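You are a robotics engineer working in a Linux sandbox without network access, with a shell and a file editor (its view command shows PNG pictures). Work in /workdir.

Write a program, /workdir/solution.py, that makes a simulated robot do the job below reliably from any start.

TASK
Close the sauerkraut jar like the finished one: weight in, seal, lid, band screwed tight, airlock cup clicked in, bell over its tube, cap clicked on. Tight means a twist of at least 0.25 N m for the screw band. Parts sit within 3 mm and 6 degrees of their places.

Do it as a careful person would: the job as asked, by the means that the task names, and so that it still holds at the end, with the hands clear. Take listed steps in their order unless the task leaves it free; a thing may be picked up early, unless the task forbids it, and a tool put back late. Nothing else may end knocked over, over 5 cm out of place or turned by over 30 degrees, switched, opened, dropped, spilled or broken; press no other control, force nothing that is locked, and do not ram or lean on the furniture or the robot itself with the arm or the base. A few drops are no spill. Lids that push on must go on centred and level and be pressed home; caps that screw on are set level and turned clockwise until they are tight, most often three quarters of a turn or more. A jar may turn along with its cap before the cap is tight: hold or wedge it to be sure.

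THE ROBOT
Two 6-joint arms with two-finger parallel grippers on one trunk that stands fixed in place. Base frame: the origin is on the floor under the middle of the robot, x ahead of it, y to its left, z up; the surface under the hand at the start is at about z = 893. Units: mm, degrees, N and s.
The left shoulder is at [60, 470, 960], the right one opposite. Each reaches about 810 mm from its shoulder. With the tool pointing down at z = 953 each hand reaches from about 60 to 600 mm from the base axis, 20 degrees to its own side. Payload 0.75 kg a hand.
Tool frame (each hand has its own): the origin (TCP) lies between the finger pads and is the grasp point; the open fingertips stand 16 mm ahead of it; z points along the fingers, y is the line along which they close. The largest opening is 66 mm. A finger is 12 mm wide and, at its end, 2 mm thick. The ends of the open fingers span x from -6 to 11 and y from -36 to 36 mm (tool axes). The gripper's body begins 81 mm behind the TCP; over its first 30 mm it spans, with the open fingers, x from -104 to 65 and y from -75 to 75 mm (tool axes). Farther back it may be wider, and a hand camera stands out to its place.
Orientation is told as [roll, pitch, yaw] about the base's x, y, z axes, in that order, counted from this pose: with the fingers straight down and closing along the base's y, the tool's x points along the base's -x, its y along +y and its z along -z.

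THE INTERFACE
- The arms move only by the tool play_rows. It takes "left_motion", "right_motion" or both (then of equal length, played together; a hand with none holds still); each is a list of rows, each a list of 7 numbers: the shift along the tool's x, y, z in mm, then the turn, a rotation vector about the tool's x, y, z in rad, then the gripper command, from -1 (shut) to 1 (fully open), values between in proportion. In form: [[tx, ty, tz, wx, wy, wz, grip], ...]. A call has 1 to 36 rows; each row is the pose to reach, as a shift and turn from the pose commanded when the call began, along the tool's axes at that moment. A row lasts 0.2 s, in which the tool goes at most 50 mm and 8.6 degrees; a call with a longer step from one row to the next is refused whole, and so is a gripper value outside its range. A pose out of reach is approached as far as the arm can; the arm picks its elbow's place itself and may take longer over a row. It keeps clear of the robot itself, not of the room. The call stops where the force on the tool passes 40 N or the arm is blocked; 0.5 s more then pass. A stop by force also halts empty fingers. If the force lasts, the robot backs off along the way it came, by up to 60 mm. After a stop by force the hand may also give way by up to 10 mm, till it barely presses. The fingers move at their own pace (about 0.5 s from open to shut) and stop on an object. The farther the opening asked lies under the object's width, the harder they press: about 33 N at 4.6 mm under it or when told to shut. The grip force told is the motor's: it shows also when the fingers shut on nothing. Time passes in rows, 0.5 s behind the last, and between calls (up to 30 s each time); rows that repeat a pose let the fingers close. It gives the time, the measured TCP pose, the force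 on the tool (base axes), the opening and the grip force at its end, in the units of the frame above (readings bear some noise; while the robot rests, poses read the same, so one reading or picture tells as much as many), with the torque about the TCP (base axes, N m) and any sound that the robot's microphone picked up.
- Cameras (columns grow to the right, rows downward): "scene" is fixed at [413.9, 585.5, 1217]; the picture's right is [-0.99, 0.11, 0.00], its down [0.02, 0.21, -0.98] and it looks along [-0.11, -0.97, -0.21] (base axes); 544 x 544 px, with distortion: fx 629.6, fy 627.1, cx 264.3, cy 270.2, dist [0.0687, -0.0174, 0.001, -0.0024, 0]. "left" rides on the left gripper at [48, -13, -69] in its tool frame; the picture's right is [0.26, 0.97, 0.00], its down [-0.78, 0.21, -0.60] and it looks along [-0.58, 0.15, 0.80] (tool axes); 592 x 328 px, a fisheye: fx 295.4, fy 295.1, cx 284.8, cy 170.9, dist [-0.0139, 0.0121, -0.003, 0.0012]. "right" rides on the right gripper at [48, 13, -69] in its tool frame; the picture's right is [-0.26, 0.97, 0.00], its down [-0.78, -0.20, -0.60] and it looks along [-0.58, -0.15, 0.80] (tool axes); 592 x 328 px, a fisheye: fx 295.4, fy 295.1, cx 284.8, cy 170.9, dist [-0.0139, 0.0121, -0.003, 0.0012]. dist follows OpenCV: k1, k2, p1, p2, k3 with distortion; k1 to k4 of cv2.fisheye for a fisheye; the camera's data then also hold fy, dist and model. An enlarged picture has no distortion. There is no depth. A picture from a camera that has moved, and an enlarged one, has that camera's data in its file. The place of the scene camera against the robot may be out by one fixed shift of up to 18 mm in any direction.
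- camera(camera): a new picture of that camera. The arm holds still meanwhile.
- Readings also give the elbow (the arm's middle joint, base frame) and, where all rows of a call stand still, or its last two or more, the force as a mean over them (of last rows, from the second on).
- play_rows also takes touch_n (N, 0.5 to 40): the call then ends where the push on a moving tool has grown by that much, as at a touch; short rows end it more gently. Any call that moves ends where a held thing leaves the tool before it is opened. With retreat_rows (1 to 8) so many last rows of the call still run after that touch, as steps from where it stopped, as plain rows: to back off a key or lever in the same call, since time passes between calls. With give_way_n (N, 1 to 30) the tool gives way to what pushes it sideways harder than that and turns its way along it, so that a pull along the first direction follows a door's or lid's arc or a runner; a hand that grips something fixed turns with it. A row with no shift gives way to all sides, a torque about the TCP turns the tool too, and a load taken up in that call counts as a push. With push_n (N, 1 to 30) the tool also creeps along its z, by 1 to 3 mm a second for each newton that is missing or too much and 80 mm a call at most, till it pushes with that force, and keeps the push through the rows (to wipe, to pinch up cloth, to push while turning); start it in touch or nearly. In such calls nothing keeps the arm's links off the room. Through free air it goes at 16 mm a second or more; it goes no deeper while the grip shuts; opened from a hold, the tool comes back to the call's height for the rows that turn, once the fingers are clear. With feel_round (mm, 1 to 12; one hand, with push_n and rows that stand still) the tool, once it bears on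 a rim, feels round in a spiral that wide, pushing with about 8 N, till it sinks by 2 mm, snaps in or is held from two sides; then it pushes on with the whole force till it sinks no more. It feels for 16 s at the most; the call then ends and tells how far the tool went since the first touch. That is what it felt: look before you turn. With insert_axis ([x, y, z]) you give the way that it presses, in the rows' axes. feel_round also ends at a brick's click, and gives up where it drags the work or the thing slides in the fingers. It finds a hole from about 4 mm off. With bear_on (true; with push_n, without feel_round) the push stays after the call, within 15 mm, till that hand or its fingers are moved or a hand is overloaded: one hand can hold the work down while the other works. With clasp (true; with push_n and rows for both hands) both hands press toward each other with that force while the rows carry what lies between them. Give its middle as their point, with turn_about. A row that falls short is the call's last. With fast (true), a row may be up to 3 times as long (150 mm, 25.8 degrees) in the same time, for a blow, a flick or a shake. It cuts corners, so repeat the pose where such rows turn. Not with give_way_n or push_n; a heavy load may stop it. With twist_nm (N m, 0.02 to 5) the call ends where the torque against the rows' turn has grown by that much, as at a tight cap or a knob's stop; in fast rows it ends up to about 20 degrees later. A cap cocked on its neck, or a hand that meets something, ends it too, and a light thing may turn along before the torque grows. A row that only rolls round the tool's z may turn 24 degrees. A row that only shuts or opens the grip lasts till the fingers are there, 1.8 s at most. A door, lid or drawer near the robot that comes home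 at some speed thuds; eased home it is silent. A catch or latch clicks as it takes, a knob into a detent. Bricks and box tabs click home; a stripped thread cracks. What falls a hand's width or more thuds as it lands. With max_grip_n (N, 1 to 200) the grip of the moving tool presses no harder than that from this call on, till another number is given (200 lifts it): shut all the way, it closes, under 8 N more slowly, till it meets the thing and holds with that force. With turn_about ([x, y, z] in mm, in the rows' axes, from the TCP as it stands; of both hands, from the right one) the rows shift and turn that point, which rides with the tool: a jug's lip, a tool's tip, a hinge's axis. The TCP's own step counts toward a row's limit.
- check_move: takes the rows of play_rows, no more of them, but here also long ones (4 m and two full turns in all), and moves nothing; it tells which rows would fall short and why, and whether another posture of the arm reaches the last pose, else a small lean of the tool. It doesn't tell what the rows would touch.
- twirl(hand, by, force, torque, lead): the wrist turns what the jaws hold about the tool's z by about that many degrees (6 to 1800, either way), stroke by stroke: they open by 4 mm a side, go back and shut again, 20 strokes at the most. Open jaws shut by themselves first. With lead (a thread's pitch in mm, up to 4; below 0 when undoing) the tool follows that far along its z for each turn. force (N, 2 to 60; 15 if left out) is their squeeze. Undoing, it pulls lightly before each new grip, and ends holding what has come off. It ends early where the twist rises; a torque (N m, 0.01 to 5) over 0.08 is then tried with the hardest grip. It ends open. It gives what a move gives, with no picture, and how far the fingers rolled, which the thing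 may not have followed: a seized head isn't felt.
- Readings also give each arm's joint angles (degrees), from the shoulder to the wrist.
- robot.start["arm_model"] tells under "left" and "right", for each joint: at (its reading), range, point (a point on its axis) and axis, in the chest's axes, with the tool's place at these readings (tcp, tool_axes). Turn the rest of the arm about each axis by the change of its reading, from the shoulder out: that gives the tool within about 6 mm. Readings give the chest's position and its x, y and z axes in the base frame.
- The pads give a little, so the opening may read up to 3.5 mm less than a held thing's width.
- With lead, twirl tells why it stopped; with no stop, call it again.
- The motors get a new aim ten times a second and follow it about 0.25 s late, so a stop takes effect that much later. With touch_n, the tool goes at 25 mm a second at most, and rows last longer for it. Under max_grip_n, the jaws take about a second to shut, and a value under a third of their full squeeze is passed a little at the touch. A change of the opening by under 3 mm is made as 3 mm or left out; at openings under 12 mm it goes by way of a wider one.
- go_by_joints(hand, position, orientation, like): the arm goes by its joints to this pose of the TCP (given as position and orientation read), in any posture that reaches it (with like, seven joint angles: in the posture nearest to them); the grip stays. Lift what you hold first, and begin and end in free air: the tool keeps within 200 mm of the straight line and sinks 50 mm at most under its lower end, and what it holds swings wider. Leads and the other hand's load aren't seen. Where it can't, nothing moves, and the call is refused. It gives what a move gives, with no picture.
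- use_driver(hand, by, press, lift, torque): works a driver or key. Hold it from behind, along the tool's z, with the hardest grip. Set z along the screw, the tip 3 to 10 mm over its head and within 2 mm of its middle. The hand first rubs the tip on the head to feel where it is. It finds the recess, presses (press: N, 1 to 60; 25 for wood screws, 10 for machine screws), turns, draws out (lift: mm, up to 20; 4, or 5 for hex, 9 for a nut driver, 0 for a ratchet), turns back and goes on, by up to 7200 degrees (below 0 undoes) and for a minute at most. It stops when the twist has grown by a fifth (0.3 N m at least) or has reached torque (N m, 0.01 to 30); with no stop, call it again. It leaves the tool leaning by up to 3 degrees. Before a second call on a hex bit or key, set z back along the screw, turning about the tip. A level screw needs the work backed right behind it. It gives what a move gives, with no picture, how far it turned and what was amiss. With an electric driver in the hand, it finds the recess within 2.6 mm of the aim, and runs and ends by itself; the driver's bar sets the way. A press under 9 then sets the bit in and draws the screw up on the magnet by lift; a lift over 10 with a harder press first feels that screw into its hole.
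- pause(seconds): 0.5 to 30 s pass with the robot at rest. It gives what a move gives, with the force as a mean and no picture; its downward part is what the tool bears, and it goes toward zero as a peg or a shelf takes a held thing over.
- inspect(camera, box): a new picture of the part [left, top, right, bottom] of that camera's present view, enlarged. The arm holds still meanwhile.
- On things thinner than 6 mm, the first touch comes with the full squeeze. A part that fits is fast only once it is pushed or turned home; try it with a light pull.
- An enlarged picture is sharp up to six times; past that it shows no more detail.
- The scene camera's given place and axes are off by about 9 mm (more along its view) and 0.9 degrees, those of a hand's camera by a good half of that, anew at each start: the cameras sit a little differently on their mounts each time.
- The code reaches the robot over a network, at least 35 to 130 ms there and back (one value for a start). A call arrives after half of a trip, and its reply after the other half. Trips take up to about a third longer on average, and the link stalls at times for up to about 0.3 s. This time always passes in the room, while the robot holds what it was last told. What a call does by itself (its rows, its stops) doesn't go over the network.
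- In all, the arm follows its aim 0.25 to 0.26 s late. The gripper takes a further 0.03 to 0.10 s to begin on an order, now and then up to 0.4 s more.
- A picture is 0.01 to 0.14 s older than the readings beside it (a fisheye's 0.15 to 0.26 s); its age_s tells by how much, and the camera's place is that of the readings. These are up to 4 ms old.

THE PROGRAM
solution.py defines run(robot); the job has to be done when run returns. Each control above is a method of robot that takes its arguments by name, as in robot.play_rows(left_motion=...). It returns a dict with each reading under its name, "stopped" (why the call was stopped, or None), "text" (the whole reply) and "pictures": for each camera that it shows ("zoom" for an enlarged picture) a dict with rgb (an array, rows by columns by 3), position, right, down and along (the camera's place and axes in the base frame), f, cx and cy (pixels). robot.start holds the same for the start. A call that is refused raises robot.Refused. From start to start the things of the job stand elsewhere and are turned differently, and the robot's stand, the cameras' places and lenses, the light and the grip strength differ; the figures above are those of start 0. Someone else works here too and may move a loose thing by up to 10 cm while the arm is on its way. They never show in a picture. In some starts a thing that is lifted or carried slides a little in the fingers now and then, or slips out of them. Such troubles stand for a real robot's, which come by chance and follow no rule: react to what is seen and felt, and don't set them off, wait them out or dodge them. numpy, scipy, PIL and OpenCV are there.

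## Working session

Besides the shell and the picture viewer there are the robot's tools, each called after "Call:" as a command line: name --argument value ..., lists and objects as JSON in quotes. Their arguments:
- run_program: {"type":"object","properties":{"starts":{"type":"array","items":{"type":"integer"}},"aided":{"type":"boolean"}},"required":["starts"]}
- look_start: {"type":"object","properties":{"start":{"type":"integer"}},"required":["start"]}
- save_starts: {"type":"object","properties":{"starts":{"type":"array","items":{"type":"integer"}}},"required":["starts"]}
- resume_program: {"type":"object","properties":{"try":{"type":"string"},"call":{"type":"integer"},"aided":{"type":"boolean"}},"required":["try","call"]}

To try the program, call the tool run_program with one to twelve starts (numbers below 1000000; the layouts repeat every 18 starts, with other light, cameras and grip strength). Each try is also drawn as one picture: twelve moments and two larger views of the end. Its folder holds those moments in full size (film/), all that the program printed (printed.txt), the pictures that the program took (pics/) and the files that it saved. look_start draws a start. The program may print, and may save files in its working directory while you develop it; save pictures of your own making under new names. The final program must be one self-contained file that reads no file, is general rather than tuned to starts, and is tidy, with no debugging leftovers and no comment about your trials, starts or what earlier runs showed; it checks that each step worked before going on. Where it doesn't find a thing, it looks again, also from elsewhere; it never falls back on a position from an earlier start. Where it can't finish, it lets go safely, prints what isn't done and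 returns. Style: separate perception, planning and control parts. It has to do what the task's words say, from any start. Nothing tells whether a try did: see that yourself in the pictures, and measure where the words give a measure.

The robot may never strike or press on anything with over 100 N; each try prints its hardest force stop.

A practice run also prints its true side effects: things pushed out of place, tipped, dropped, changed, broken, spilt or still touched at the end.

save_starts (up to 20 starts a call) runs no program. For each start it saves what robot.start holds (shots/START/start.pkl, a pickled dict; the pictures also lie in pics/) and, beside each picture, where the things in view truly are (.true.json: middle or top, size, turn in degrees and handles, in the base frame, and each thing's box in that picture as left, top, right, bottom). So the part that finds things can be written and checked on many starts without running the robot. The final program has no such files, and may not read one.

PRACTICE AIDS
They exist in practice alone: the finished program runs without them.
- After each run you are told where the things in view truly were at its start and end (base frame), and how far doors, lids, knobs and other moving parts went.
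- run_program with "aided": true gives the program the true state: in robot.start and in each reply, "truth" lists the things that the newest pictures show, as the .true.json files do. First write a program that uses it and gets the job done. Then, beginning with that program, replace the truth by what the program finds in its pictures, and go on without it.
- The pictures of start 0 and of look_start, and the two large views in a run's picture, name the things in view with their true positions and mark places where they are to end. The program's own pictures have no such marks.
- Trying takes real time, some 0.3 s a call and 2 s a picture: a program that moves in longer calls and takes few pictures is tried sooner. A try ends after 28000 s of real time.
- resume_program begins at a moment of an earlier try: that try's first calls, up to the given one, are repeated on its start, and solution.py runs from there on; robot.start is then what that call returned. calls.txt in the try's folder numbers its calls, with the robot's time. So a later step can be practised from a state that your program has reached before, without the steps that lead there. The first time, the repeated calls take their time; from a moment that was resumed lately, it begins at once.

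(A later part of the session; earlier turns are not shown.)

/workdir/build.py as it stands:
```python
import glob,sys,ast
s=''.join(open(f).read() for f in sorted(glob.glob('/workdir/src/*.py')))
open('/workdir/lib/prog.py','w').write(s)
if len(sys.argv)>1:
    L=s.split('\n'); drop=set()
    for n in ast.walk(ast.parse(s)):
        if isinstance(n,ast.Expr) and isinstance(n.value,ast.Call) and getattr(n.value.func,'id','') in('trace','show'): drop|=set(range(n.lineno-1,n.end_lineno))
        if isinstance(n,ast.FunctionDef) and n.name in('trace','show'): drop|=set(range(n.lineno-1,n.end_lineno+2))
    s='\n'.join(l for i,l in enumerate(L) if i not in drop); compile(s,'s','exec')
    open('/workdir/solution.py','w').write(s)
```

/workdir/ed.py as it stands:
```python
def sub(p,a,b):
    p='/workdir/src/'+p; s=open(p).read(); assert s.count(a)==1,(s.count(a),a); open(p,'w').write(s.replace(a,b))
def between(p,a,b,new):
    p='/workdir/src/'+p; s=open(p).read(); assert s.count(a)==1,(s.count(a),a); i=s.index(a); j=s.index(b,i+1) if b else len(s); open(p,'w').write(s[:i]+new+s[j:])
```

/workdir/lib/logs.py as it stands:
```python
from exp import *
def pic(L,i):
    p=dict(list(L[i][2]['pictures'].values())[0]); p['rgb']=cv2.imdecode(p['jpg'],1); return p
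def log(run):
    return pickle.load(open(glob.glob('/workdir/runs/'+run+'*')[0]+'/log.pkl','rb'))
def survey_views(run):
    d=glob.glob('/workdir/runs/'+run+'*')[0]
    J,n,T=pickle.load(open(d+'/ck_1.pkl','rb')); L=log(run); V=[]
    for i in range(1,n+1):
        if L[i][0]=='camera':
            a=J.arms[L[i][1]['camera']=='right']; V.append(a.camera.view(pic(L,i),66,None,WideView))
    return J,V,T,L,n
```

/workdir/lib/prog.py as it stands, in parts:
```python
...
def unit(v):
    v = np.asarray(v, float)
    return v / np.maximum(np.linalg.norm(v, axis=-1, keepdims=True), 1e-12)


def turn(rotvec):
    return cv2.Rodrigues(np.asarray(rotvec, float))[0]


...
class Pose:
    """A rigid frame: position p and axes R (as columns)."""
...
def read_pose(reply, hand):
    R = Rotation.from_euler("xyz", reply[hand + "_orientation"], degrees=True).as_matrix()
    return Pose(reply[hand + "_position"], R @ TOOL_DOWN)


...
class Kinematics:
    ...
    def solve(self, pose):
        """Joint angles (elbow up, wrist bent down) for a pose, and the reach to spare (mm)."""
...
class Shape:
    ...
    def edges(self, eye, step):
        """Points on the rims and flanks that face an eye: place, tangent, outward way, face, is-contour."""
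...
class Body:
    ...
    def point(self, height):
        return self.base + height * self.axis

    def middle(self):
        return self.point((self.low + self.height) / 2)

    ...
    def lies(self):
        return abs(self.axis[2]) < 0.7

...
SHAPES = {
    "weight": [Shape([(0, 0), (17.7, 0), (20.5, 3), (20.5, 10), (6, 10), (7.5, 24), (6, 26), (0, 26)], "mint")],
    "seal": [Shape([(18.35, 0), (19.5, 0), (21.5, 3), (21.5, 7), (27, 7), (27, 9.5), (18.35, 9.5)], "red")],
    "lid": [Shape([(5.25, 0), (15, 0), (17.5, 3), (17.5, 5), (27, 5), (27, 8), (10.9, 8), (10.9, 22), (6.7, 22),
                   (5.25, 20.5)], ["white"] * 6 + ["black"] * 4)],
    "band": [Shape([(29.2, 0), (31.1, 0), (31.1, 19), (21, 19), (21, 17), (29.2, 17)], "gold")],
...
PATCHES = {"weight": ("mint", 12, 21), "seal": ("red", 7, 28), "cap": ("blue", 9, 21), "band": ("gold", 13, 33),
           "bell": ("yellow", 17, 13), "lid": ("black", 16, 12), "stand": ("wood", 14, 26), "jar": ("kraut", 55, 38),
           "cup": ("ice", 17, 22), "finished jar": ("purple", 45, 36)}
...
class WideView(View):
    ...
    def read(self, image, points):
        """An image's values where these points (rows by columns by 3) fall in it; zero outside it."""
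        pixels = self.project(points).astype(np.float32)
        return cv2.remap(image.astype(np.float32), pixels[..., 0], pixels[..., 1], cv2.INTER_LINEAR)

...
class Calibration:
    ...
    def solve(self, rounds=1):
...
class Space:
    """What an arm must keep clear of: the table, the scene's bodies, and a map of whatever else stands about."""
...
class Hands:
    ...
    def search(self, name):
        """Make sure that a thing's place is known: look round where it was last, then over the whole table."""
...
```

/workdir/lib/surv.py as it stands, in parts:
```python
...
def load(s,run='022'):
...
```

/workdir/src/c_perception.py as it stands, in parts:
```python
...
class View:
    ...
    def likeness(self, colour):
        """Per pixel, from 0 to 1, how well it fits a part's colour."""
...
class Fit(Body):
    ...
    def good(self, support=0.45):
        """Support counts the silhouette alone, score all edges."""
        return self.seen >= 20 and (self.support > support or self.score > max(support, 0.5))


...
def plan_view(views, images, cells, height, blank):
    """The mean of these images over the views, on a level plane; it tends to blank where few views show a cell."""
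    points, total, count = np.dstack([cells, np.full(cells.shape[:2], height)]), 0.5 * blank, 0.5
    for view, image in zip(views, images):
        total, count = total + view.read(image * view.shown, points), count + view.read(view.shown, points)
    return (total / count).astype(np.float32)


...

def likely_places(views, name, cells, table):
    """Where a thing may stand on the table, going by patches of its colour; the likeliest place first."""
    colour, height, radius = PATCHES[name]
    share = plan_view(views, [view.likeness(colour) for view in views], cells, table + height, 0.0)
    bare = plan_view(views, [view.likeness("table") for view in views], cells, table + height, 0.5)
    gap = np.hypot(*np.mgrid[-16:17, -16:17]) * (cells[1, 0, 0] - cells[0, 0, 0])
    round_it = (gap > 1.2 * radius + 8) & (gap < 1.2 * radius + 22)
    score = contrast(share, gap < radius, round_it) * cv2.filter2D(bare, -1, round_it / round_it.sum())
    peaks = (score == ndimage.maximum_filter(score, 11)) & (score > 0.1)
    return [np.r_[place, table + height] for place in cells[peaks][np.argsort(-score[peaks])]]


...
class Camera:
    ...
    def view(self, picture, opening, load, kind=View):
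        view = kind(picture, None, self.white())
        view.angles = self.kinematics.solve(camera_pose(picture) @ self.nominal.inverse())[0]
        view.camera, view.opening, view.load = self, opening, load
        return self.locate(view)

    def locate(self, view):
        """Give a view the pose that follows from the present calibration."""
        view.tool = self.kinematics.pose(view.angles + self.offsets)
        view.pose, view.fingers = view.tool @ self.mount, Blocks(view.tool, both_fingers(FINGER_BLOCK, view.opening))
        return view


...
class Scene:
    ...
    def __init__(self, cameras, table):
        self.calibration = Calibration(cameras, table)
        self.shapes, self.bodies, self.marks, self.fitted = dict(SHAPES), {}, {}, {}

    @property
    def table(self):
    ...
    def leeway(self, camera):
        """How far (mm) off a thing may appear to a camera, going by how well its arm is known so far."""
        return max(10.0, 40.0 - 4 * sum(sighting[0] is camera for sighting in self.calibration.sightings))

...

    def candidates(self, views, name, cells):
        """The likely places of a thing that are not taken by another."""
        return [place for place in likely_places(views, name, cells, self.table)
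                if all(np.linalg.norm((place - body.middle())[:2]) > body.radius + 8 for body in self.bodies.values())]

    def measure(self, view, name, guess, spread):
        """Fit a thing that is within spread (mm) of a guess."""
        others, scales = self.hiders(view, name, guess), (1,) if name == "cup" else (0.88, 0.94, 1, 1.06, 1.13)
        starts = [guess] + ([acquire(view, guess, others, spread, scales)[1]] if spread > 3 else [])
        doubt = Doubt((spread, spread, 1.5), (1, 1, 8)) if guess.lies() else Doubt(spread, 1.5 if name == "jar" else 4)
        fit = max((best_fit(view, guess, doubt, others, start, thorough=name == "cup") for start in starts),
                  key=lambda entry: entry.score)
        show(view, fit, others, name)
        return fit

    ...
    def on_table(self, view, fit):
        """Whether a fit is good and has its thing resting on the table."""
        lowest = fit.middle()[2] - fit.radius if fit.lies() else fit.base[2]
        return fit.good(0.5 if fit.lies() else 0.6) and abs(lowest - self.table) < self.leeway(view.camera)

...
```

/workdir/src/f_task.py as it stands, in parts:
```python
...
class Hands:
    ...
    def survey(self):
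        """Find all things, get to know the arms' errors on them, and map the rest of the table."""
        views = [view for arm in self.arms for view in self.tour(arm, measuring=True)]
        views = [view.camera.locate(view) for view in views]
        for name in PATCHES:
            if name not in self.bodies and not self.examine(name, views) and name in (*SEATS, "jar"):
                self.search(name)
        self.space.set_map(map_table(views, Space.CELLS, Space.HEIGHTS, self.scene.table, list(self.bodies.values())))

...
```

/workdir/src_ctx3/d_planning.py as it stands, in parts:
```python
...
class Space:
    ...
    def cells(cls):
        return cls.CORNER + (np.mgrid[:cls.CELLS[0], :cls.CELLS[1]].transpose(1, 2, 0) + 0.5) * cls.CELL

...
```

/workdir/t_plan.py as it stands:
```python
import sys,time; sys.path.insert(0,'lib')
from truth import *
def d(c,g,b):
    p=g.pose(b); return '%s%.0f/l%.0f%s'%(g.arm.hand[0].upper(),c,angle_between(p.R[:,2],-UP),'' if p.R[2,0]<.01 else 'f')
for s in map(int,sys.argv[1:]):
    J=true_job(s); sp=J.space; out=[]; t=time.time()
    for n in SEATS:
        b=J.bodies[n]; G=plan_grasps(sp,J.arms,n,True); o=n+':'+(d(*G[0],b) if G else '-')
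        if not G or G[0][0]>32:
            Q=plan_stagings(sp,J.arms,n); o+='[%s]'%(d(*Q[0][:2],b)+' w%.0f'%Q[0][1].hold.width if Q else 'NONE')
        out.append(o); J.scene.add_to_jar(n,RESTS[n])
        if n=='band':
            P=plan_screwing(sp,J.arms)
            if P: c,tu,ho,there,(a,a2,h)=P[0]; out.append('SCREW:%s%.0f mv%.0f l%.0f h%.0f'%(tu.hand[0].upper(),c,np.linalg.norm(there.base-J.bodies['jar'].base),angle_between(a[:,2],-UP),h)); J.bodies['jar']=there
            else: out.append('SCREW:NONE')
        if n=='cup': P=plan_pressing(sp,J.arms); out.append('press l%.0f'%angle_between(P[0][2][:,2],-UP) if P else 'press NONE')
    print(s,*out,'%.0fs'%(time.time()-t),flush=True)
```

View /workdir/runs/043_start20/bell.png

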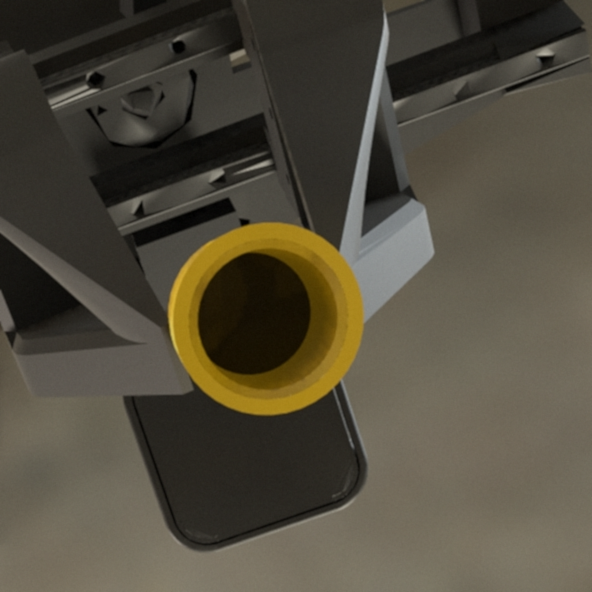

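```bash
cd /workdir; cat > t.py <<'EOT'
import cv2,numpy as np
im=cv2.imread('runs/043_start20/bell.png').astype(np.float32)
m=((im[...,2]-im[...,0])>60).astype(np.uint8); c=max(cv2.findContours(m,cv2.RETR_EXTERNAL,cv2.CHAIN_APPROX_NONE)[0],key=len); (x,y),(a,b),_=cv2.fitEllipse(c); print(x,y,a,b)
for ang in range(0,360,45):
    r=np.arange(60,104,1.); p=cv2.remap(im[...,2],(x+r*np.cos(np.radians(ang))).astype(np.float32)[None],(y+r*np.sin(np.radians(ang))).astype(np.float32)[None],1)[0]
    print(ang,' '.join('%3d'%v for v in p))
print('   ',' '.join('%3d'%v for v in r))
EOT
python3 t.py
```

```text
266.0247497558594 317.8447570800781 192.2933807373047 195.1186981201172
0  83  84  86  89  92  95  97 100 103 108 117 133 147 151 153 152 150 150 153 153 156 160 165 169 171 171 170 168 167 167 169 171 170 169 169 167 163 156 147 141 137 135 128 119
45  90  92  98 102 105 110 112 113 113 115 124 137 145 148 149 149 149 148 149 151 159 167 169 171 171 169 169 169 170 170 170 169 170 171 170 161 132  88  55  41  38  37  37  37
90  87  87  88  87  89  90  91  92  94  99 103 115 130 139 142 141 140 141 142 142 143 151 161 168 168 168 169 171 171 169 168 170 170 170 170 163 139  99  60  42  39  39  39  39
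135  24  24  24  24  23  23  27  41  67  90 109 125 138 143 143 144 146 146 147 150 157 165 167 166 165 166 165 165 165 165 165 165 164 165 162 144 102  61  41  37  37  41  46  47
180  30  29  28  29  28  30  30  38  68 105 129 137 138 138 139 137 137 142 150 159 164 164 164 165 163 164 164 164 165 166 165 164 167 185 209 217 209 182 132  79  57  53  51  50
225  29  30  31  31  33  33  37  59  96 129 143 148 149 148 148 148 152 160 166 169 169 170 170 169 168 169 169 169 169 169 168 168 171 175 177 172 155 118  89  78  78  78  77  77
270  26  25  27  42  69  90 100 104 107 116 131 143 151 151 148 149 149 148 151 154 161 165 164 164 163 163 164 165 164 164 164 165 166 165 160 147 117  90  80  80  80  78  78  77
315  90  90  90  92  93  93  96  99 102 102 105 114 126 131 132 133 134 136 137 137 139 147 159 165 167 167 167 169 170 168 169 169 169 169 167 166 165 156 127  84  58  52  54  63
     60  61  62  63  64  65  66  67  68  69  70  71  72  73  74  75  76  77  78  79  80  81  82  83  84  85  86  87  88  89  90  91  92  93  94  95  96  97  98  99 100 101 102 103
```

```bash
cd /workdir; sed -n '/CHECKPOINT 4/,$p' runs/040_start24/out.txt | cut -c1-170 | head -70; python3 t_plan.py 6
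```

```text
[201] CHECKPOINT 4 201
[201] TIME 47.2 297.0 wall 310.58 cpu 45.94 table 892.75
[201]   ERR jar [ 0.64 -1.98  0.31] [0. 0. 1.] tilt 0
[201]   TRUE lid [ 0. -1.] z [122. 144.] tilt 0 yaw -126.0
[201] staging band 54.65 [] left 58.0 [364.98 -43.35 921.18]
[205] aim band [2.63 0.33 1.13] tilt 0.2 sup 0.65 0.8 179 [0.24 0.19 0.07]
[207] aim band [ 0.24 -0.14  0.21] tilt 0.14 sup 0.58 0.76 203 [0.15 0.12 0.06]
[220] grip 5.78 61.2 27.1
[223] PRINT band screwed tight: the fingers did not get hold of the band
[223] staging band 66.52 [] left 60.0 [364.71 -43.21 920.62]
[226] aim band [ 1.54 -1.31  0.2 ] tilt 0.15 sup 0.62 0.79 177 [0.23 0.18 0.08]
[228] aim band [ 1.18 -0.83 -0.3 ] tilt 0.05 sup 0.78 0.88 172 [0.15 0.09 0.06]
[238] grip 0.41 61.2 27.4
[240] load band [0.68 0.4  0.17] turned 0.15 sup 0.6 0.75 145 w 61.2
[241] EVENT play_rows [] stopped in row 3 (left hand): the force on the tool passed its limit at 40 N (the readings are from after the stop); the commanded pose is now th
[242] PRINT band screwed tight: the left arm was stopped in row 3 (left hand): the force on the tool passed its limit at 40 N (the readings are from after the stop); the 
[244] aim jar [-0.49 -2.41 -1.52] tilt 0.39 sup 0.78 0.78 114 [0.23 0.07 0.15]
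[246] load band [-0.75  0.05  0.35] turned 3.43 sup 0.72 0.85 145 w 61.2
[248] aim jar [0.5  0.03 0.99] tilt 0.38 sup 0.86 0.9 78 [0.22 0.11 0.12]
[254] lined up band [-8.56  3.45 -1.04]
[255] load band [-0.03  0.02 -0.01] turned 0.08 sup 0.73 0.84 147 w 61.2
[260] load band [-0.44  0.08  0.56] turned 3.87 sup 0.73 0.86 146 w 61.2
[260] lowered band 120.0 [-6.48  2.1   7.56] 6.4
[261] PRINT band screwed tight: the band did not go straight down
[263] aim jar [-0.3   0.81 -0.32] tilt 0.53 sup 0.78 0.67 91 [0.19 0.13 0.16]
[265] load band [-0.04  0.01  0.04] turned 0.31 sup 0.78 0.88 153 w 61.2
[267] aim jar [0.19 0.35 0.17] tilt 0.32 sup 0.73 0.8 62 [0.24 0.19 0.22]
[273] lined up band [-5.47  2.71 -5.63]
[274] load band [-0.01 -0.02  0.  ] turned 0.01 sup 0.82 0.9 155 w 61.2
[279] load band [-0.06  0.02  0.06] turned 0.46 sup 0.8 0.89 154 w 61.2
[279] lowered band 120.0 [-3.35  1.59  7.59] 4.72
[280] PRINT band screwed tight: the band did not go straight down
[282] aim jar [ 0.02  0.74 -0.11] tilt 0.5 sup 0.78 0.69 102 [0.19 0.12 0.16]
[284] load band [-0.04 -0.01  0.04] turned 0.31 sup 0.81 0.9 153 w 61.2
[286] aim jar [0.28 0.03 0.16] tilt 0.31 sup 0.66 0.77 63 [0.25 0.18 0.24]
[292] lined up band [-5.27  2.98 -5.37]
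[293] load band [ 0.   -0.01  0.01] turned 0.02 sup 0.8 0.89 154 w 61.2
[298] load band [-2.5   0.38  2.39] turned 19.48 sup 0.66 0.79 232 w 61.2
[298] lowered band 120.0 [1.35 0.51 2.93] 22.73
[299] PRINT band screwed tight: the band did not go straight down
[301] load band [-0.08 -0.    0.03] turned 0.4 sup 0.79 0.84 238 w 61.2
[307] PRINT band screwed tight: the band can't be brought to the jar in this grip
[307] grasp band 7.75 right 24.0
[311] aim band [-8.87  5.11  0.04] tilt 0.17 sup 0.89 0.92 275 [0.12 0.06 0.13]
[313] aim band [-0.06  0.15  0.18] tilt 0.2 sup 0.92 0.94 317 [0.09 0.05 0.09]
[319] grip 0.5 60.9 26.8
[321] load band [-0.34 -0.06 -0.32] turned 0.23 sup 0.7 0.82 244 w 60.9
[323] aim jar [ 3.19  0.62 -0.14] tilt 1.15 sup 0.74 0.72 165 [0.18 0.04 0.29]
[325] load band [0.02 0.04 0.02] turned 0.08 sup 0.77 0.85 246 w 60.9
[327] aim jar [-0.35 -0.08 -0.32] tilt 1.29 sup 0.52 0.6 180 [0.09 0.06 0.2 ]
[333] lined up band [-0.81 -0.26  0.28]
[334] load band [ 0. -0. -0.] turned 0.04 sup 0.72 0.82 246 w 60.9
[337] load band [ 0.15 -0.07 -0.11] turned 7.58 sup 0.74 0.81 228 w 60.9
[337] lowered band 120.0 [0.51 0.63 2.53] 7.65
[338] PRINT band screwed tight: the band did not go straight down
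[340] aim jar [ 0.35 -0.03 -0.01] tilt 0.56 sup 0.76 0.69 152 [0.14 0.04 0.2 ]
[342] load band [ 0.02 -0.01  0.01] turned 0.14 sup 0.79 0.86 225 w 60.9
[344] aim jar [-0.28 -0.18 -0.92] tilt 1.4 sup 0.51 0.56 135 [0.15 0.1  0.38]
[350] lined up band [-0.37  0.26  0.5 ]
[351] load band [1.18 0.07 2.78] turned 2.26 sup 0.81 0.89 214 w 60.5
[357] lined up band [ 0.43  0.24 -0.82]
[358] load band [-0.01 -0.01 -0.01] turned 0.02 sup 0.79 0.88 218 w 60.5
[363] load band [-0.58 -0.02  0.02] turned 4.39 sup 0.71 0.79 228 w 60.5
[363] lowered band 120.0 [ 0.22 -1.22  2.02] 4.72
[368] seat band [-3.6  -3.73  3.99] 0.33 0.88 0.91 230
[370] aim jar [-4.66 -4.71  0.57] tilt 1.1 sup 0.89 0.83 244 [0.05 0.06 0.2 ]
[371] seat band [-0.08 -0.01  5.23] 0.43 0.88 0.88 312
[371] screwing 33.23 right [-41.01  -7.06  -0.04] 90.0 14.0
[374] PRINT band screwed tight: the left arm was off its course
[375] UNDONE ['band screwed tight', 'cup clicked in', 'bell over the tube', 'cap clicked on']
6 weight:R6/l18 seal:R8/l18 lid:R4/l18 band:-[L56/l58 w62] SCREW:R33 mv47 l90 h14 cup:R20/l24 press l15 bell:R10/l24 cap:R10/l24 13s
```

```bash
cd /workdir; cat > t.py <<'EOT'
import sys; sys.path.insert(0,'lib')
from logs import *
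J,n,T=pickle.load(open('runs/040_start24/ck_4.pkl','rb')); L=log('040_start24'); k=J.arms[0].kinematics
print(T['screw band']['centre'],k.lengths,k.span,k.range.tolist())
cmd=J.arms[0].command
for i in range(n+1,243):
    nme,kw,r=L[i]
    if nme!='play_rows' or 'left_motion' not in kw: continue
    rows=np.array(kw['left_motion']); P=[cmd@Pose(x[:3],turn(x[3:6])) for x in rows]; cmd=P[-1]
    a,s=k.solve(cmd); b,s2=k.solve(read_pose(r,'left'))
    print(i,len(rows),'cmd',a.round(1),round(s,1),'read',b.round(1),round(s2,1),'jr',[x for j,x in enumerate(r['left_joint angles']) if j in(1,3,5)],'dp',(read_pose(r,'left').p-cmd.p).round(1),r['left_contact_force'],[l[:100] for l in r['text'].split('\n') if not l.startswith(('left','right','chest','time_s','played'))])
    if i==241:
        for p in P[:6]: print('   ',p.p.round(0),k.solve(p)[0].round(1),round(k.solve(p)[1],1))
        print(r['left_position'],r['text'][:600])
EOT
python3 t.py
```

```text
[671.0, -5.0, 902.0] (np.float64(305.89705784789754), np.float64(299.9774158232319)) 605.8744736711294 [[-175.0, 175.0], [-104.0, 70.0], [2.0, 178.0], [-175.0, 175.0], [-105.0, 126.0], [-175.0, 175.0]]
203 2 cmd [ 22.  -30.4  98.7  -1.8 111.3   4.2] 168.2 read [ 22.1 -30.6  98.7  -1.9 111.6   4.6] 168.3 jr [-30.6, 98.7, 111.5] dp [-1.8  0.6  0.7] [0.2, -0.9, 0.4] []
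204 26 cmd [38.5 48.3 56.1 -2.5 18.   1.4] 45.9 read [38.5 48.8 56.1 -2.5 18.3  0.9] 45.9 jr [48.9, 56.1, 18.2] dp [-0.7  0.7 -7.7] [-1.5, 0.9, 1.6] []
206 6 cmd [38.6 55.8 42.1 -2.2 24.3  2.2] 21.8 read [38.6 56.6 41.3 -2.3 25.1  2. ] 20.8 jr [56.6, 41.3, 25.1] dp [ 0.3  0.5 -7.3] [-14.9, 12.2, -0.3] []
208 2 cmd [38.6 55.8 42.1 -2.2 24.3  2.2] 21.8 read [38.6 56.6 41.2 -2.3 25.2  2. ] 20.6 jr [56.6, 41.2, 25.2] dp [ 0.4  0.4 -7.2] [-14.2, 11.1, 0.1] []
209 4 cmd [38.5 55.8 41.2 -1.6 25.6  1.5] 20.6 read [38.5 56.7 40.3 -2.  26.4  1.6] 19.4 jr [56.7, 40.4, 26.3] dp [ 0.2 -0.2 -6.8] [-2.7, 3.1, 1.4] []
210 4 cmd [38.4 55.9 41.2 -1.2 26.1  1.1] 20.5 read [38.5 56.7 40.4 -1.6 26.5  1.3] 19.6 jr [56.7, 40.4, 26.5] dp [ 0.5 -0.4 -5.6] [-3.4, 2.5, 1.0] []
211 4 cmd [38.4 55.8 41.3 -0.9 26.   0.7] 20.7 read [38.5 56.6 41.1 -1.6 26.3  1.3] 20.5 jr [56.7, 40.9, 26.4] dp [-0.4  0.4 -9.1] [6.9, -6.2, 1.4] []
212 4 cmd [38.4 55.8 41.4 -0.8 25.6  0.7] 20.9 read [38.4 56.6 41.  -1.5 26.3  0.8] 20.4 jr [56.7, 40.9, 26.4] dp [ -0.3   1.  -10.3] [-9.5, 8.2, -0.6] []
213 4 cmd [38.3 55.8 41.3 -0.4 25.6  0.1] 20.8 read [38.4 56.6 41.  -1.4 26.   0.8] 20.4 jr [56.7, 40.8, 26.1] dp [ 0.2  0.8 -9.6] [-2.4, 1.7, 0.7] []
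214 8 cmd [38.6 65.6 24.1 -2.2 32.3  1.8] 3.8 read [38.6 67.  22.4 -2.8 33.6  2. ] 2.9 jr [66.9, 22.7, 33.4] dp [ 0.9  1.7 -8.7] [-0.5, -0.5, 1.6] []
215 4 cmd [38.6 65.7 23.4 -1.3 32.9  1.2] 3.4 read [38.6 66.9 23.4 -1.7 32.9  1.2] 3.4 jr [67.1, 23.0, 33.1] dp [ -0.4   0.9 -16.2] [10.0, -8.5, 0.8] []
216 4 cmd [38.6 65.5 23.8 -1.5 32.6  1.3] 3.6 read [38.5 67.  23.4 -1.5 33.   1. ] 3.4 jr [67.0, 23.4, 32.9] dp [ -0.6   0.8 -18.2] [11.6, -10.3, -0.8] []
217 4 cmd [38.5 65.6 23.4 -1.3 32.9  1.2] 3.4 read [38.5 67.  22.8 -1.4 33.7  0.9] 3.1 jr [67.1, 22.7, 33.7] dp [ -1.    1.  -16.1] [2.7, -2.6, -0.5] []
218 4 cmd [38.5 65.7 22.6 -1.3 33.5  1.2] 3.0 read [38.6 67.4 21.4 -2.2 34.4  1.8] 2.4 jr [67.5, 21.2, 34.4] dp [  0.5   1.5 -15.5] [8.6, -6.9, 0.2] []
219 4 cmd [38.6 66.  22.  -1.3 33.9  1.2] 2.7 read [38.5 67.4 22.  -2.1 34.   1.6] 2.7 jr [67.4, 22.1, 33.9] dp [  0.3   2.  -18.8] [10.8, -8.7, -0.3] []
220 2 cmd [38.6 66.  22.  -1.3 33.9  1.2] 2.7 read [38.5 67.4 21.2 -1.9 34.7  1.6] 2.3 jr [67.5, 21.0, 34.7] dp [  0.2   1.7 -14.1] [4.9, -4.0, 1.4] []
221 2 cmd [38.6 66.  22.  -1.3 33.9  1.2] 2.7 read [38.5 67.3 22.  -2.  34.   1.6] 2.7 jr [67.3, 22.0, 33.9] dp [  0.1   1.9 -18. ] [12.2, -8.1, -0.5] []
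222 10 cmd [38.5 47.1 55.8 -1.  19.3  1.1] 45.3 read [38.6 48.9 55.7 -1.8 19.9  1.5] 45.0 jr [49.0, 55.6, 19.8] dp [ -1.    1.1 -24. ] [6.5, -5.0, -3.2] []
223 2 cmd [38.5 47.1 55.8 -1.  19.3  1.1] 45.3 read [38.6 48.9 55.7 -1.8 19.8  1.5] 45.1 jr [48.9, 55.6, 19.8] dp [ -1.    1.1 -23.6] [8.1, -6.5, -2.0] []
224 2 cmd [38.5 47.1 55.8 -1.  19.3  1.1] 45.3 read [38.6 48.8 55.6 -1.8 19.8  1.5] 44.9 jr [48.8, 55.6, 19.8] dp [ -0.8   0.9 -22.3] [7.0, -5.8, -2.0] []
225 4 cmd [38.7 45.8 58.5 -1.6 14.3  1.5] 50.8 read [38.5 47.8 58.  -1.5 15.1  0.9] 49.8 jr [47.8, 58.1, 15.0] dp [  0.6   1.6 -23.3] [7.0, -5.2, -3.9] []
227 6 cmd [38.7 53.9 44.6 -1.6 20.   1.5] 25.6 read [38.6 54.5 44.4 -1.3 20.9  0.6] 25.2 jr [54.5, 44.3, 20.9] dp [-0.6  1.  -7.8] [-7.8, 5.8, 0.3] []
229 2 cmd [38.7 53.9 44.6 -1.6 20.   1.5] 25.6 read [38.6 54.5 44.4 -1.2 20.9  0.6] 25.2 jr [54.5, 44.3, 20.9] dp [-0.6  1.  -7.9] [-7.3, 5.1, 0.4] []
230 4 cmd [38.6 54.7 44.7 -1.4 20.1  1. ] 25.7 read [38.6 55.2 44.6 -1.4 20.7  0.6] 25.5 jr [55.2, 44.5, 20.7] dp [-0.8  0.6 -6.5] [-8.6, 7.5, 0.5] []
231 4 cmd [38.6 54.3 46.3 -1.8 18.   1. ] 28.2 read [38.6 55.1 45.7 -1.4 19.1  0.3] 27.2 jr [55.2, 45.6, 19.1] dp [-0.6 -0.1 -9. ] [-6.8, 5.7, 0.4] []
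232 4 cmd [38.6 54.3 46.1 -1.7 18.5  0.9] 27.8 read [38.6 55.2 45.6 -2.9 19.2  1.8] 27.0 jr [55.2, 45.5, 19.2] dp [  0.5   0.9 -10. ] [-6.2, 5.1, 0.0] []
233 4 cmd [38.6 54.4 46.  -1.6 18.6  1.3] 27.6 read [38.6 55.3 45.3 -2.3 19.6  1.5] 26.7 jr [55.3, 45.3, 19.5] dp [ 0.2  0.9 -9.5] [-13.7, 10.2, -1.1] []
234 4 cmd [38.6 54.4 45.8 -1.5 18.9  1.3] 27.3 read [38.7 55.3 45.  -2.1 20.1  1.7] 26.1 jr [55.3, 45.0, 20.0] dp [-0.2  0.4 -9.1] [-13.7, 11.6, -0.2] []
235 8 cmd [38.6 64.1 28.1 -1.8 27.3  1.5] 6.6 read [38.6 65.5 26.7 -2.5 28.7  1.9] 5.5 jr [65.5, 26.6, 28.7] dp [  0.2   1.4 -11.4] [-13.3, 10.4, -0.3] []
236 4 cmd [38.6 64.1 27.3 -1.6 28.4  1.3] 5.9 read [38.6 65.5 25.5 -2.4 29.9  1.7] 4.7 jr [65.7, 25.2, 30.1] dp [ 0.9  1.5 -9.3] [-11.4, 8.3, 0.2] []
237 4 cmd [38.6 64.1 27.7 -1.3 28.4  1.1] 6.2 read [38.6 65.3 26.4 -2.2 29.5  1.6] 5.3 jr [65.5, 26.0, 29.7] dp [ 0.7  1.2 -9.6] [7.0, -6.0, 1.2] []
238 2 cmd [38.6 64.1 27.7 -1.3 28.4  1.1] 6.2 read [38.6 65.3 26.4 -2.  29.5  1.3] 5.3 jr [65.6, 25.8, 29.8] dp [ 0.9  1.4 -9.7] [-8.9, 7.8, 0.2] []
239 6 cmd [38.5 64.2 23.7 -1.3 32.   1. ] 3.6 read [38.5 67.5 17.8 -1.6 35.8  0.8] 1.0 jr [67.4, 17.9, 35.7] dp [ 1.4  0.3 -7.5] [-9.8, 7.5, 1.2] []
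241 25 cmd [ 71.1  26.3  95.1 -80.   33.3 101.2] 155.1 read [38.4 65.3 24.2 -1.4 34.9  0.5] 3.9 jr [65.3, 24.3, 34.8] dp [310.1  37.1 -22.1] [6.1, -6.4, 1.1] ['stops so far: 1, the hardest at 40 N', 'stopped in row 3 (left hand): the force on the tool passed its limit at 40 N (the readings are from ']
    [659.  -4. 989.] [38.5 60.1 24.5 -0.9 34.3  0.4] 4.1
    [ 652.    2. 1016.] [38.5 56.1 27.3 -1.1 35.6  0.6] 5.9
    [ 645.    8. 1043.] [38.5 52.  30.  -1.1 36.9  0.6] 8.1
    [ 636.   15. 1068.] [38.5 48.  32.7 -1.1 38.2  0.7] 10.6
    [ 626.   23. 1093.] [38.5 43.9 35.5 -1.1 39.5  0.7] 13.5
    [ 615.   32. 1117.] [38.5 39.9 38.2 -1.2 40.9  0.7] 16.7
[659.1, -1.6, 921.2] time_s: 364.9
left_position: [659.1, -1.6, 921.2]
left_orientation: [1.7, -55.7, -39.5]
left_contact_force: [6.1, -6.4, 1.1]
left_wrist_torque: [0.11, 0.13, 0.01]
left_grip_width: 61.2
left_finger_force: 27.3
left_joint angles: [38.4, 65.3, 0.0, 24.3, -1.5, 34.8, 0.6]
left_elbow: [293.0, 284.9, 1030.8]
right_position: [222.8, -401.1, 1161.4]
right_orientation: [1.4, -1.3, 20.6]
right_contact_force: [-0.9, 0.6, 0.6]
right_wrist_torque: [-0.01, 0.02, 0.01]
right_grip_width: 65.6
right_finger_force: 0.0
right_joint angles: [21.4, -31.4, 0.0, 99.1, 1.4, 111.0, 1.3]
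right_elbow: [-37.8, -509.0, 124
242 2 cmd [ 71.1  26.3  95.1 -80.   33.3 101.2] 155.1 read [38.4 65.3 24.1 -1.4 34.9  0.6] 3.8 jr [65.3, 24.1, 34.8] dp [310.1  37.  -22.1] [-2.6, 1.8, 0.1] ['stops so far: 1, the hardest at 40 N']
```

```bash
cd /workdir; cat > lineup.py <<'EOT'
import sys,re; sys.path.insert(0,'lib')
from logs import *
inv={v:k for k,v in NAMES.items()}
for name in sys.argv[1].split(','):
  print('==',name); E=[]
  for d in sorted(sum([glob.glob('runs/%s*'%p) for p in sys.argv[2:]],[])):
    try: L=pickle.load(open(d+'/log.pkl','rb')); out=open(d+'/out.txt').read()
    except Exception: continue
    for m in re.finditer(r'\[(\d+)\] lined up %s \[([^\]]*)\]'%name,out):
        i=int(m[1])+1; bel=np.array(m[2].split(),float)
        if i>=len(L): continue
        T={t['name']:t for t in L[i][2].get('truth') or []}
        if inv[name] not in T or 'sauerkraut jar' not in T: continue
        t=T[inv[name]]; h=L[i][1]['camera']; p=list(L[i][2]['pictures'].values())[0]
        ah=unit((np.array(t['centre'])-p['position'])*(1,1,0)); sd=np.cross(UP,ah)
        e=(np.array(t['centre'])-T['sauerkraut jar']['centre'])-bel
        nxt=re.search(r'lowered %s ([^\n]*)'%name,out[m.end():]); jar=re.findall(r'aim jar [^\n]*sup (\S+)',out[:m.start()])[-2:]
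        E.append((e@ah,e@sd)); print(d[5:],i,h[0],'err ahead %.1f side %.1f'%E[-1],'bel %.1f %.1f'%(bel@ah,bel@sd),'tilt',t['tilt'],'jarsup',jar,'|',nxt and nxt[1])
  print('mean',np.mean(E,0).round(2),'sd',np.std(E,0).round(2))
EOT
python3 lineup.py band,lid,seal,cup,bell 038 040; python3 - <<'EOT'
import sys; sys.path.insert(0,'lib')
from logs import *
L=log('040_start24'); print(L[241][2]['stopped'])
EOT
```

```text
== band
038_start10 246 r err ahead -0.0 side -0.4 bel 0.0 0.4 tilt 1 jarsup ['0.66', '0.7'] | 119.63 [ 2.31 -2.12  0.28] 0.63
038_start3 239 l err ahead 0.0 side 0.6 bel -0.0 -0.6 tilt 0 jarsup ['0.7', '0.71'] | 119.62 [-1.35 -1.83  0.56] 1.42
038_start8 275 l err ahead -0.8 side 0.5 bel 0.3 0.3 tilt 1 jarsup ['0.68', '0.55'] | 119.75 [-0.54  0.85 -0.53] 0.67
038_start9 243 l err ahead -1.2 side 0.5 bel -0.2 -0.1 tilt 0 jarsup ['0.66', '0.83'] | 120.0 [-0.72 -0.86  0.84] 0.29
040_start20 287 l err ahead -0.8 side -0.1 bel -0.1 -0.4 tilt 0 jarsup ['0.7', '0.72'] | 119.77 [ 0.33 -0.86 -0.49] 0.85
040_start22 246 l err ahead -1.4 side 0.4 bel -0.9 -0.6 tilt 0 jarsup ['0.74', '0.67'] | 119.8 [-0.09  0.3  -0.53] 1.58
040_start24 255 l err ahead -0.2 side -0.6 bel -9.2 -0.9 tilt 1 jarsup ['0.78', '0.86'] | 120.0 [-6.48  2.1   7.56] 6.4
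040_start24 274 l err ahead -0.6 side -0.1 bel -5.9 -1.6 tilt 3 jarsup ['0.78', '0.73'] | 120.0 [-3.35  1.59  7.59] 4.72
040_start24 293 l err ahead -4.8 side -0.2 bel -5.9 -1.3 tilt 4 jarsup ['0.78', '0.66'] | 120.0 [1.35 0.51 2.93] 22.73
040_start24 334 r err ahead 2.8 side 0.7 bel -0.8 0.3 tilt 1 jarsup ['0.74', '0.52'] | 120.0 [0.51 0.63 2.53] 7.65
040_start24 351 r err ahead -3.7 side 1.2 bel -0.1 0.4 tilt 2 jarsup ['0.76', '0.51'] | 120.0 [ 0.22 -1.22  2.02] 4.72
040_start24 358 r err ahead -4.1 side 0.2 bel 0.5 -0.1 tilt 0 jarsup ['0.76', '0.51'] | 120.0 [ 0.22 -1.22  2.02] 4.72
040_start25 236 l err ahead -1.7 side -0.9 bel -0.0 -0.1 tilt 0 jarsup ['0.82', '0.88'] | 120.0 [0.01 0.74 1.05] 0.14
040_start29 246 l err ahead -1.1 side 0.0 bel -1.1 -0.2 tilt 1 jarsup ['0.67', '0.68'] | 120.0 [-0.01  0.31  3.63] 0.47
040_start29 261 l err ahead 0.1 side -1.0 bel 0.4 0.1 tilt 0 jarsup ['0.51', '0.77'] | 120.0 [ 1.75 -2.67  0.49] 0.39
040_start35 250 l err ahead -1.1 side 0.3 bel -0.3 0.1 tilt 1 jarsup ['0.77', '0.82'] | 120.0 [0.3  0.56 0.04] 2.95
mean [-1.15  0.08] sd [1.76 0.58]
== lid
038_start10 212 l err ahead 1.4 side 0.2 bel 0.1 -0.2 tilt 1 jarsup ['0.75', '0.84'] | 123.5 [ 0.29 -0.17  0.83] 0.2
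038_start3 202 l err ahead 0.2 side 0.8 bel -0.8 -0.0 tilt 1 jarsup ['0.78', '0.63'] | 123.5 [-0.89 -0.54  0.04] 0.23
038_start8 237 l err ahead 0.8 side 0.8 bel -1.4 0.1 tilt 0 jarsup ['0.6', '0.61'] | 123.4 [-0.98 -0.65  1.02] 0.42
038_start9 210 l err ahead -0.2 side -0.1 bel -0.2 -1.3 tilt 0 jarsup ['0.65', '0.51'] | 123.5 [-0.11  0.13 -1.16] 0.06
040_start20 254 l err ahead 0.1 side -0.2 bel -0.1 0.2 tilt 1 jarsup ['0.75', '0.7'] | 123.5 [0.44 0.02 0.74] 0.11
040_start22 214 l err ahead -0.9 side -0.5 bel 0.1 -0.1 tilt 1 jarsup ['0.74', '0.64'] | 123.5 [0.15 0.46 0.42] 0.07
040_start24 194 r err ahead -1.0 side -0.3 bel -0.4 0.1 tilt 0 jarsup ['0.75', '0.66'] | 123.5 [-0.09  0.3   1.45] 0.03
040_start25 205 l err ahead -0.3 side -0.2 bel -0.1 1.1 tilt 1 jarsup ['0.89', '0.66'] | 123.5 [-0.13 -0.13  0.23] 0.14
040_start29 208 l err ahead -0.1 side -0.1 bel -0.8 -0.4 tilt 1 jarsup ['0.87', '0.56'] | 123.5 [-1.06 -0.59 -1.22] 0.4
040_start35 213 r err ahead -1.1 side -0.1 bel 1.1 0.1 tilt 1 jarsup ['0.74', '0.67'] | 123.5 [-0.21 -0.09  2.09] 0.5
mean [-0.1   0.03] sd [0.76 0.41]
== seal
038_start10 155 r err ahead -0.8 side 0.1 bel 0.8 -0.1 tilt 0 jarsup ['0.6', '0.8'] | 124.0 [0.22 1.31 0.56] 0.38
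038_start3 148 l err ahead -0.6 side 1.1 bel 0.3 -0.1 tilt 1 jarsup ['0.77', '0.66'] | 124.0 [ 0.19 -0.37 -1.21] 0.2
038_start8 183 l err ahead -0.3 side 0.0 bel 0.3 -0.0 tilt 1 jarsup ['0.86', '0.65'] | 124.0 [ 0.08 -0.75  0.31] 0.26
038_start9 155 l err ahead 0.7 side -0.1 bel -0.7 0.1 tilt 0 jarsup ['0.59', '0.64'] | 124.0 [-0.89  0.3   0.61] 0.14
040_start20 165 l err ahead -0.1 side -0.1 bel 0.1 0.1 tilt 0 jarsup ['0.71', '0.62'] | 124.0 [-0.6  -0.01  1.57] 0.14
040_start22 144 l err ahead -1.1 side -0.4 bel 0.1 0.2 tilt 0 jarsup ['0.79', '0.75'] | 124.0 [-0.35 -0.22  0.38] 0.17
040_start24 139 r err ahead -1.0 side -0.5 bel -0.3 -0.2 tilt 1 jarsup ['0.76', '0.67'] | 124.0 [ 0.34 -0.34  1.92] 0.5
040_start25 152 l err ahead -0.9 side -0.1 bel -0.1 -0.0 tilt 0 jarsup ['0.77', '0.73'] | 124.0 [-0.08  0.19  2.75] 0.22
040_start29 153 l err ahead -0.5 side 1.1 bel -0.5 -1.5 tilt 2 jarsup ['0.87', '0.68'] | 124.0 [-0.63  0.24  1.5 ] 0.52
040_start35 153 l err ahead -0.4 side -0.9 bel -0.0 -0.4 tilt 0 jarsup ['0.65', '0.68'] | 124.0 [-0.21  0.49  0.99] 0.35
mean [-0.5   0.02] sd [0.49 0.61]
== cup
038_start10 334 l err ahead 2.6 side 0.8 bel -0.4 -0.2 tilt 0 jarsup ['0.8', '1.0'] | 131.13 [ 1.17 -2.36  8.67] 2.55
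038_start10 353 l err ahead 1.9 side 0.1 bel 1.0 -0.7 tilt 1 jarsup ['0.8', '0.93'] | 131.13 [-0.52 -2.59  7.83] 0.83
038_start10 369 l err ahead 2.1 side 0.7 bel 0.1 -0.1 tilt 1 jarsup ['0.83', '0.89'] | 131.13 [-0.67 -0.12  0.63] 0.39
038_start10 376 l err ahead 2.1 side 1.1 bel 0.0 -0.5 tilt 1 jarsup ['0.83', '0.89'] | 131.13 [-0.67 -0.12  0.63] 0.39
038_start3 344 l err ahead -0.6 side -1.2 bel 0.2 0.3 tilt 0 jarsup ['0.71', '0.87'] | 131.12 [ 1.13 -1.21  0.61] 1.23
038_start8 397 l err ahead 0.3 side 0.3 bel -0.3 -0.3 tilt 1 jarsup ['0.66', '0.76'] | 131.25 [-0.32  0.78  1.16] 2.07
038_start9 332 l err ahead 1.1 side 0.6 bel 0.3 -0.1 tilt 1 jarsup ['0.73', '0.86'] | 131.0 [-0.17  0.09  0.74] 1.04
040_start20 372 l err ahead 0.7 side 0.1 bel 0.3 -0.1 tilt 1 jarsup ['0.76', '0.69'] | 131.27 [-0.13 -0.67  0.37] 0.15
040_start29 377 l err ahead -0.5 side 1.2 bel -0.1 0.1 tilt 0 jarsup ['0.67', '0.82'] | 131.0 [-0.4   0.86  0.03] 1.21
040_start35 336 l err ahead -0.1 side -0.9 bel -0.0 -0.1 tilt 1 jarsup ['0.0', '0.0'] | 131.0 [ 1.28 -0.85 -0.14] 1.82
mean [0.97 0.27] sd [1.1  0.76]
== bell
038_start10 438 l err ahead -1.3 side -0.2 bel 0.6 -0.6 tilt 0 jarsup ['0.99', '0.92'] | 175.8 [-0.57  0.3  -0.08] 0.27
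038_start3 396 l err ahead 0.1 side -0.2 bel -0.1 0.2 tilt 0 jarsup ['0.99', '1.0'] | 175.3 [ 0.63  0.22 -0.1 ] 0.49
038_start8 445 l err ahead -0.8 side 0.8 bel 0.2 0.0 tilt 0 jarsup ['0.96', '0.96'] | 175.3 [-0.32  1.42 -3.22] 0.63
038_start9 383 l err ahead -0.4 side 0.5 bel -0.1 0.3 tilt 0 jarsup ['0.91', '0.95'] | 173.8 [-0.52  0.13  0.42] 0.39
040_start20 424 l err ahead -1.3 side -0.1 bel -1.0 -0.2 tilt 1 jarsup ['0.95', '0.97'] | 174.8 [ 0.73 -0.    1.25] 1.01
040_start29 439 l err ahead -0.3 side 1.7 bel -0.8 -0.0 tilt 0 jarsup ['0.97', '0.92'] | 174.3 [-0.25  0.87  0.63] 0.79
040_start35 414 r err ahead -0.5 side -1.1 bel -0.1 0.3 tilt 0 jarsup ['0.96', '0.98'] | 174.8 [ 0.27 -0.15  0.62] 0.12
mean [-0.65  0.21] sd [0.46 0.82]
stopped in row 3 (left hand): the force on the tool passed its limit at 40 N (the readings are from after the stop); the commanded pose is now the measured one
```

```bash
cd /workdir; cp -r src src_ctx7; cat ed.py; cat > t.py <<'EOT'
from ed import *
# --- table outline
sub('c_perception.py','''def likely_places(views, name, cells, table):''','''def find_table_edges(views, cells, table):
    """The lines round the table's top, which is the palest and brightest area; None if too little of it shows."""
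    values = [view.smooth.max(-1) for view in views]
    pale = [view.likeness("table") * (value > 0.72 * np.percentile(value[view.shown], 80)) for view, value in zip(views, values)]
    top = ndimage.binary_opening(plan_view(views, pale, cells, table, 0.0) > 0.72, iterations=2)
    return ConvexHull(cells[top]).equations if top.sum() > 2000 else None


def likely_places(views, name, cells, table):''')
sub('c_perception.py','''        self.shapes, self.bodies, self.marks, self.fitted = dict(SHAPES), {}, {}, {}
''','''        self.shapes, self.bodies, self.marks, self.fitted = dict(SHAPES), {}, {}, {}
        self.edges = None
''')
between('c_perception.py','''    def candidates(self, views, name, cells):''','''    def measure(self, view''','''    def overhang(self, point):
        """How far (mm) beyond the table's edge a point lies."""
        return 0.0 if self.edges is None else max(np.max(self.edges @ np.r_[point[:2], 1]), 0.0)

    def candidates(self, views, name, cells):
        """The likely places of a thing that are not taken by another; those beyond the table's edge come last."""
        return sorted((place for place in likely_places(views, name, cells, self.table)
                       if all(np.linalg.norm((place - body.middle())[:2]) > body.radius + 8 for body in self.bodies.values())),
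                      key=self.overhang)

''')
sub('c_perception.py','''        return fit.good(0.5 if fit.lies() else 0.6) and abs(lowest - self.table) < self.leeway(view.camera)''',
'''        return (fit.good(0.5 if fit.lies() else 0.6) and abs(lowest - self.table) < self.leeway(view.camera)
                and self.overhang(fit.middle()) < 12)''')
sub('f_task.py','''        views = [view.camera.locate(view) for view in views]
        for name in PATCHES:''','''        views = [view.camera.locate(view) for view in views]
        self.scene.edges = find_table_edges(views, Space.CELLS, self.scene.table)
        for name in PATCHES:''')
EOT
python3 t.py; python3 build.py; cat > t_cand.py <<'EOT'
import sys; sys.path.insert(0,'lib')
from logs import *
for run in sys.argv[1:]:
    try: J,V,T,L,n=survey_views(run)
    except Exception as e: print(run,'x',e); continue
    c=np.array(T['airlock cup']['centre']); J.bodies.pop('cup',None); S=J.scene
    S.edges=find_table_edges(V,Space.CELLS,S.table)
    P=S.candidates(V,'cup',Space.CELLS)
    ins={NAMES[k]:int(-np.max(S.edges@np.r_[t['centre'][:2],1])) for k,t in T.items() if k in NAMES}
    print(run,[(int(np.linalg.norm((p-c)[:2])),int(S.overhang(p))) for p in P[:5]],'inside',sorted(ins.items(),key=lambda e:e[1])[:3])
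EOT
python3 t_cand.py $(ls runs | grep -E "^(031|038|040)")
```

```text
def sub(p,a,b):
    p='/workdir/src/'+p; s=open(p).read(); assert s.count(a)==1,(s.count(a),a); open(p,'w').write(s.replace(a,b))
def between(p,a,b,new):
    p='/workdir/src/'+p; s=open(p).read(); assert s.count(a)==1,(s.count(a),a); i=s.index(a); j=s.index(b,i+1) if b else len(s); open(p,'w').write(s[:i]+new+s[j:])
031_start0 [(6, 0)] inside [('seal', 54), ('weight', 69), ('bell', 129)]
031_start10 [(2, 0)] inside [('weight', 30), ('cap', 44), ('bell', 55)]
031_start3 [(7, 0), (160, 0), (422, 35), (606, 47)] inside [('weight', 35), ('seal', 48), ('lid', 100)]
031_start5 [(7, 0), (114, 10), (168, 10), (168, 15), (304, 20)] inside [('weight', 18), ('seal', 46), ('band', 56)]
031_start8 [(7, 0)] inside [('lid', 49), ('bell', 50), ('weight', 51)]
031_start9 [(8, 0), (187, 0), (412, 15), (420, 27), (484, 84)] inside [('weight', 52), ('bell', 53), ('band', 59)]
038_start10 [(4, 0)] inside [('weight', 34), ('cap', 43), ('bell', 55)]
038_start3 [(7, 0), (160, 0), (420, 35), (606, 47)] inside [('weight', 37), ('seal', 48), ('lid', 100)]
038_start8 [(7, 0)] inside [('bell', 50), ('weight', 53), ('lid', 53)]
038_start9 [(8, 0), (187, 0), (532, 0), (409, 17), (413, 18)] inside [('weight', 52), ('bell', 53), ('band', 59)]
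040_start20 [(14, 0), (299, 0), (521, 0), (120, 14), (165, 17)] inside [('seal', 43), ('band', 65), ('stand', 74)]
040_start22 [(19, 0), (424, 0), (129, 5), (119, 15), (208, 15)] inside [('weight', 43), ('seal', 49), ('band', 66)]
040_start24 [(11, 0)] inside [('cup', 59), ('lid', 66), ('stand', 66)]
040_start25 [(19, 0), (488, 0), (623, 0), (653, 0), (423, 0)] inside [('cup', 32), ('bell', 41), ('lid', 55)]
040_start29 [(10, 0), (286, 20)] inside [('weight', 46), ('lid', 51), ('band', 62)]
040_start35 [(9, 0)] inside [('cup', 40), ('seal', 51), ('stand', 72)]
```

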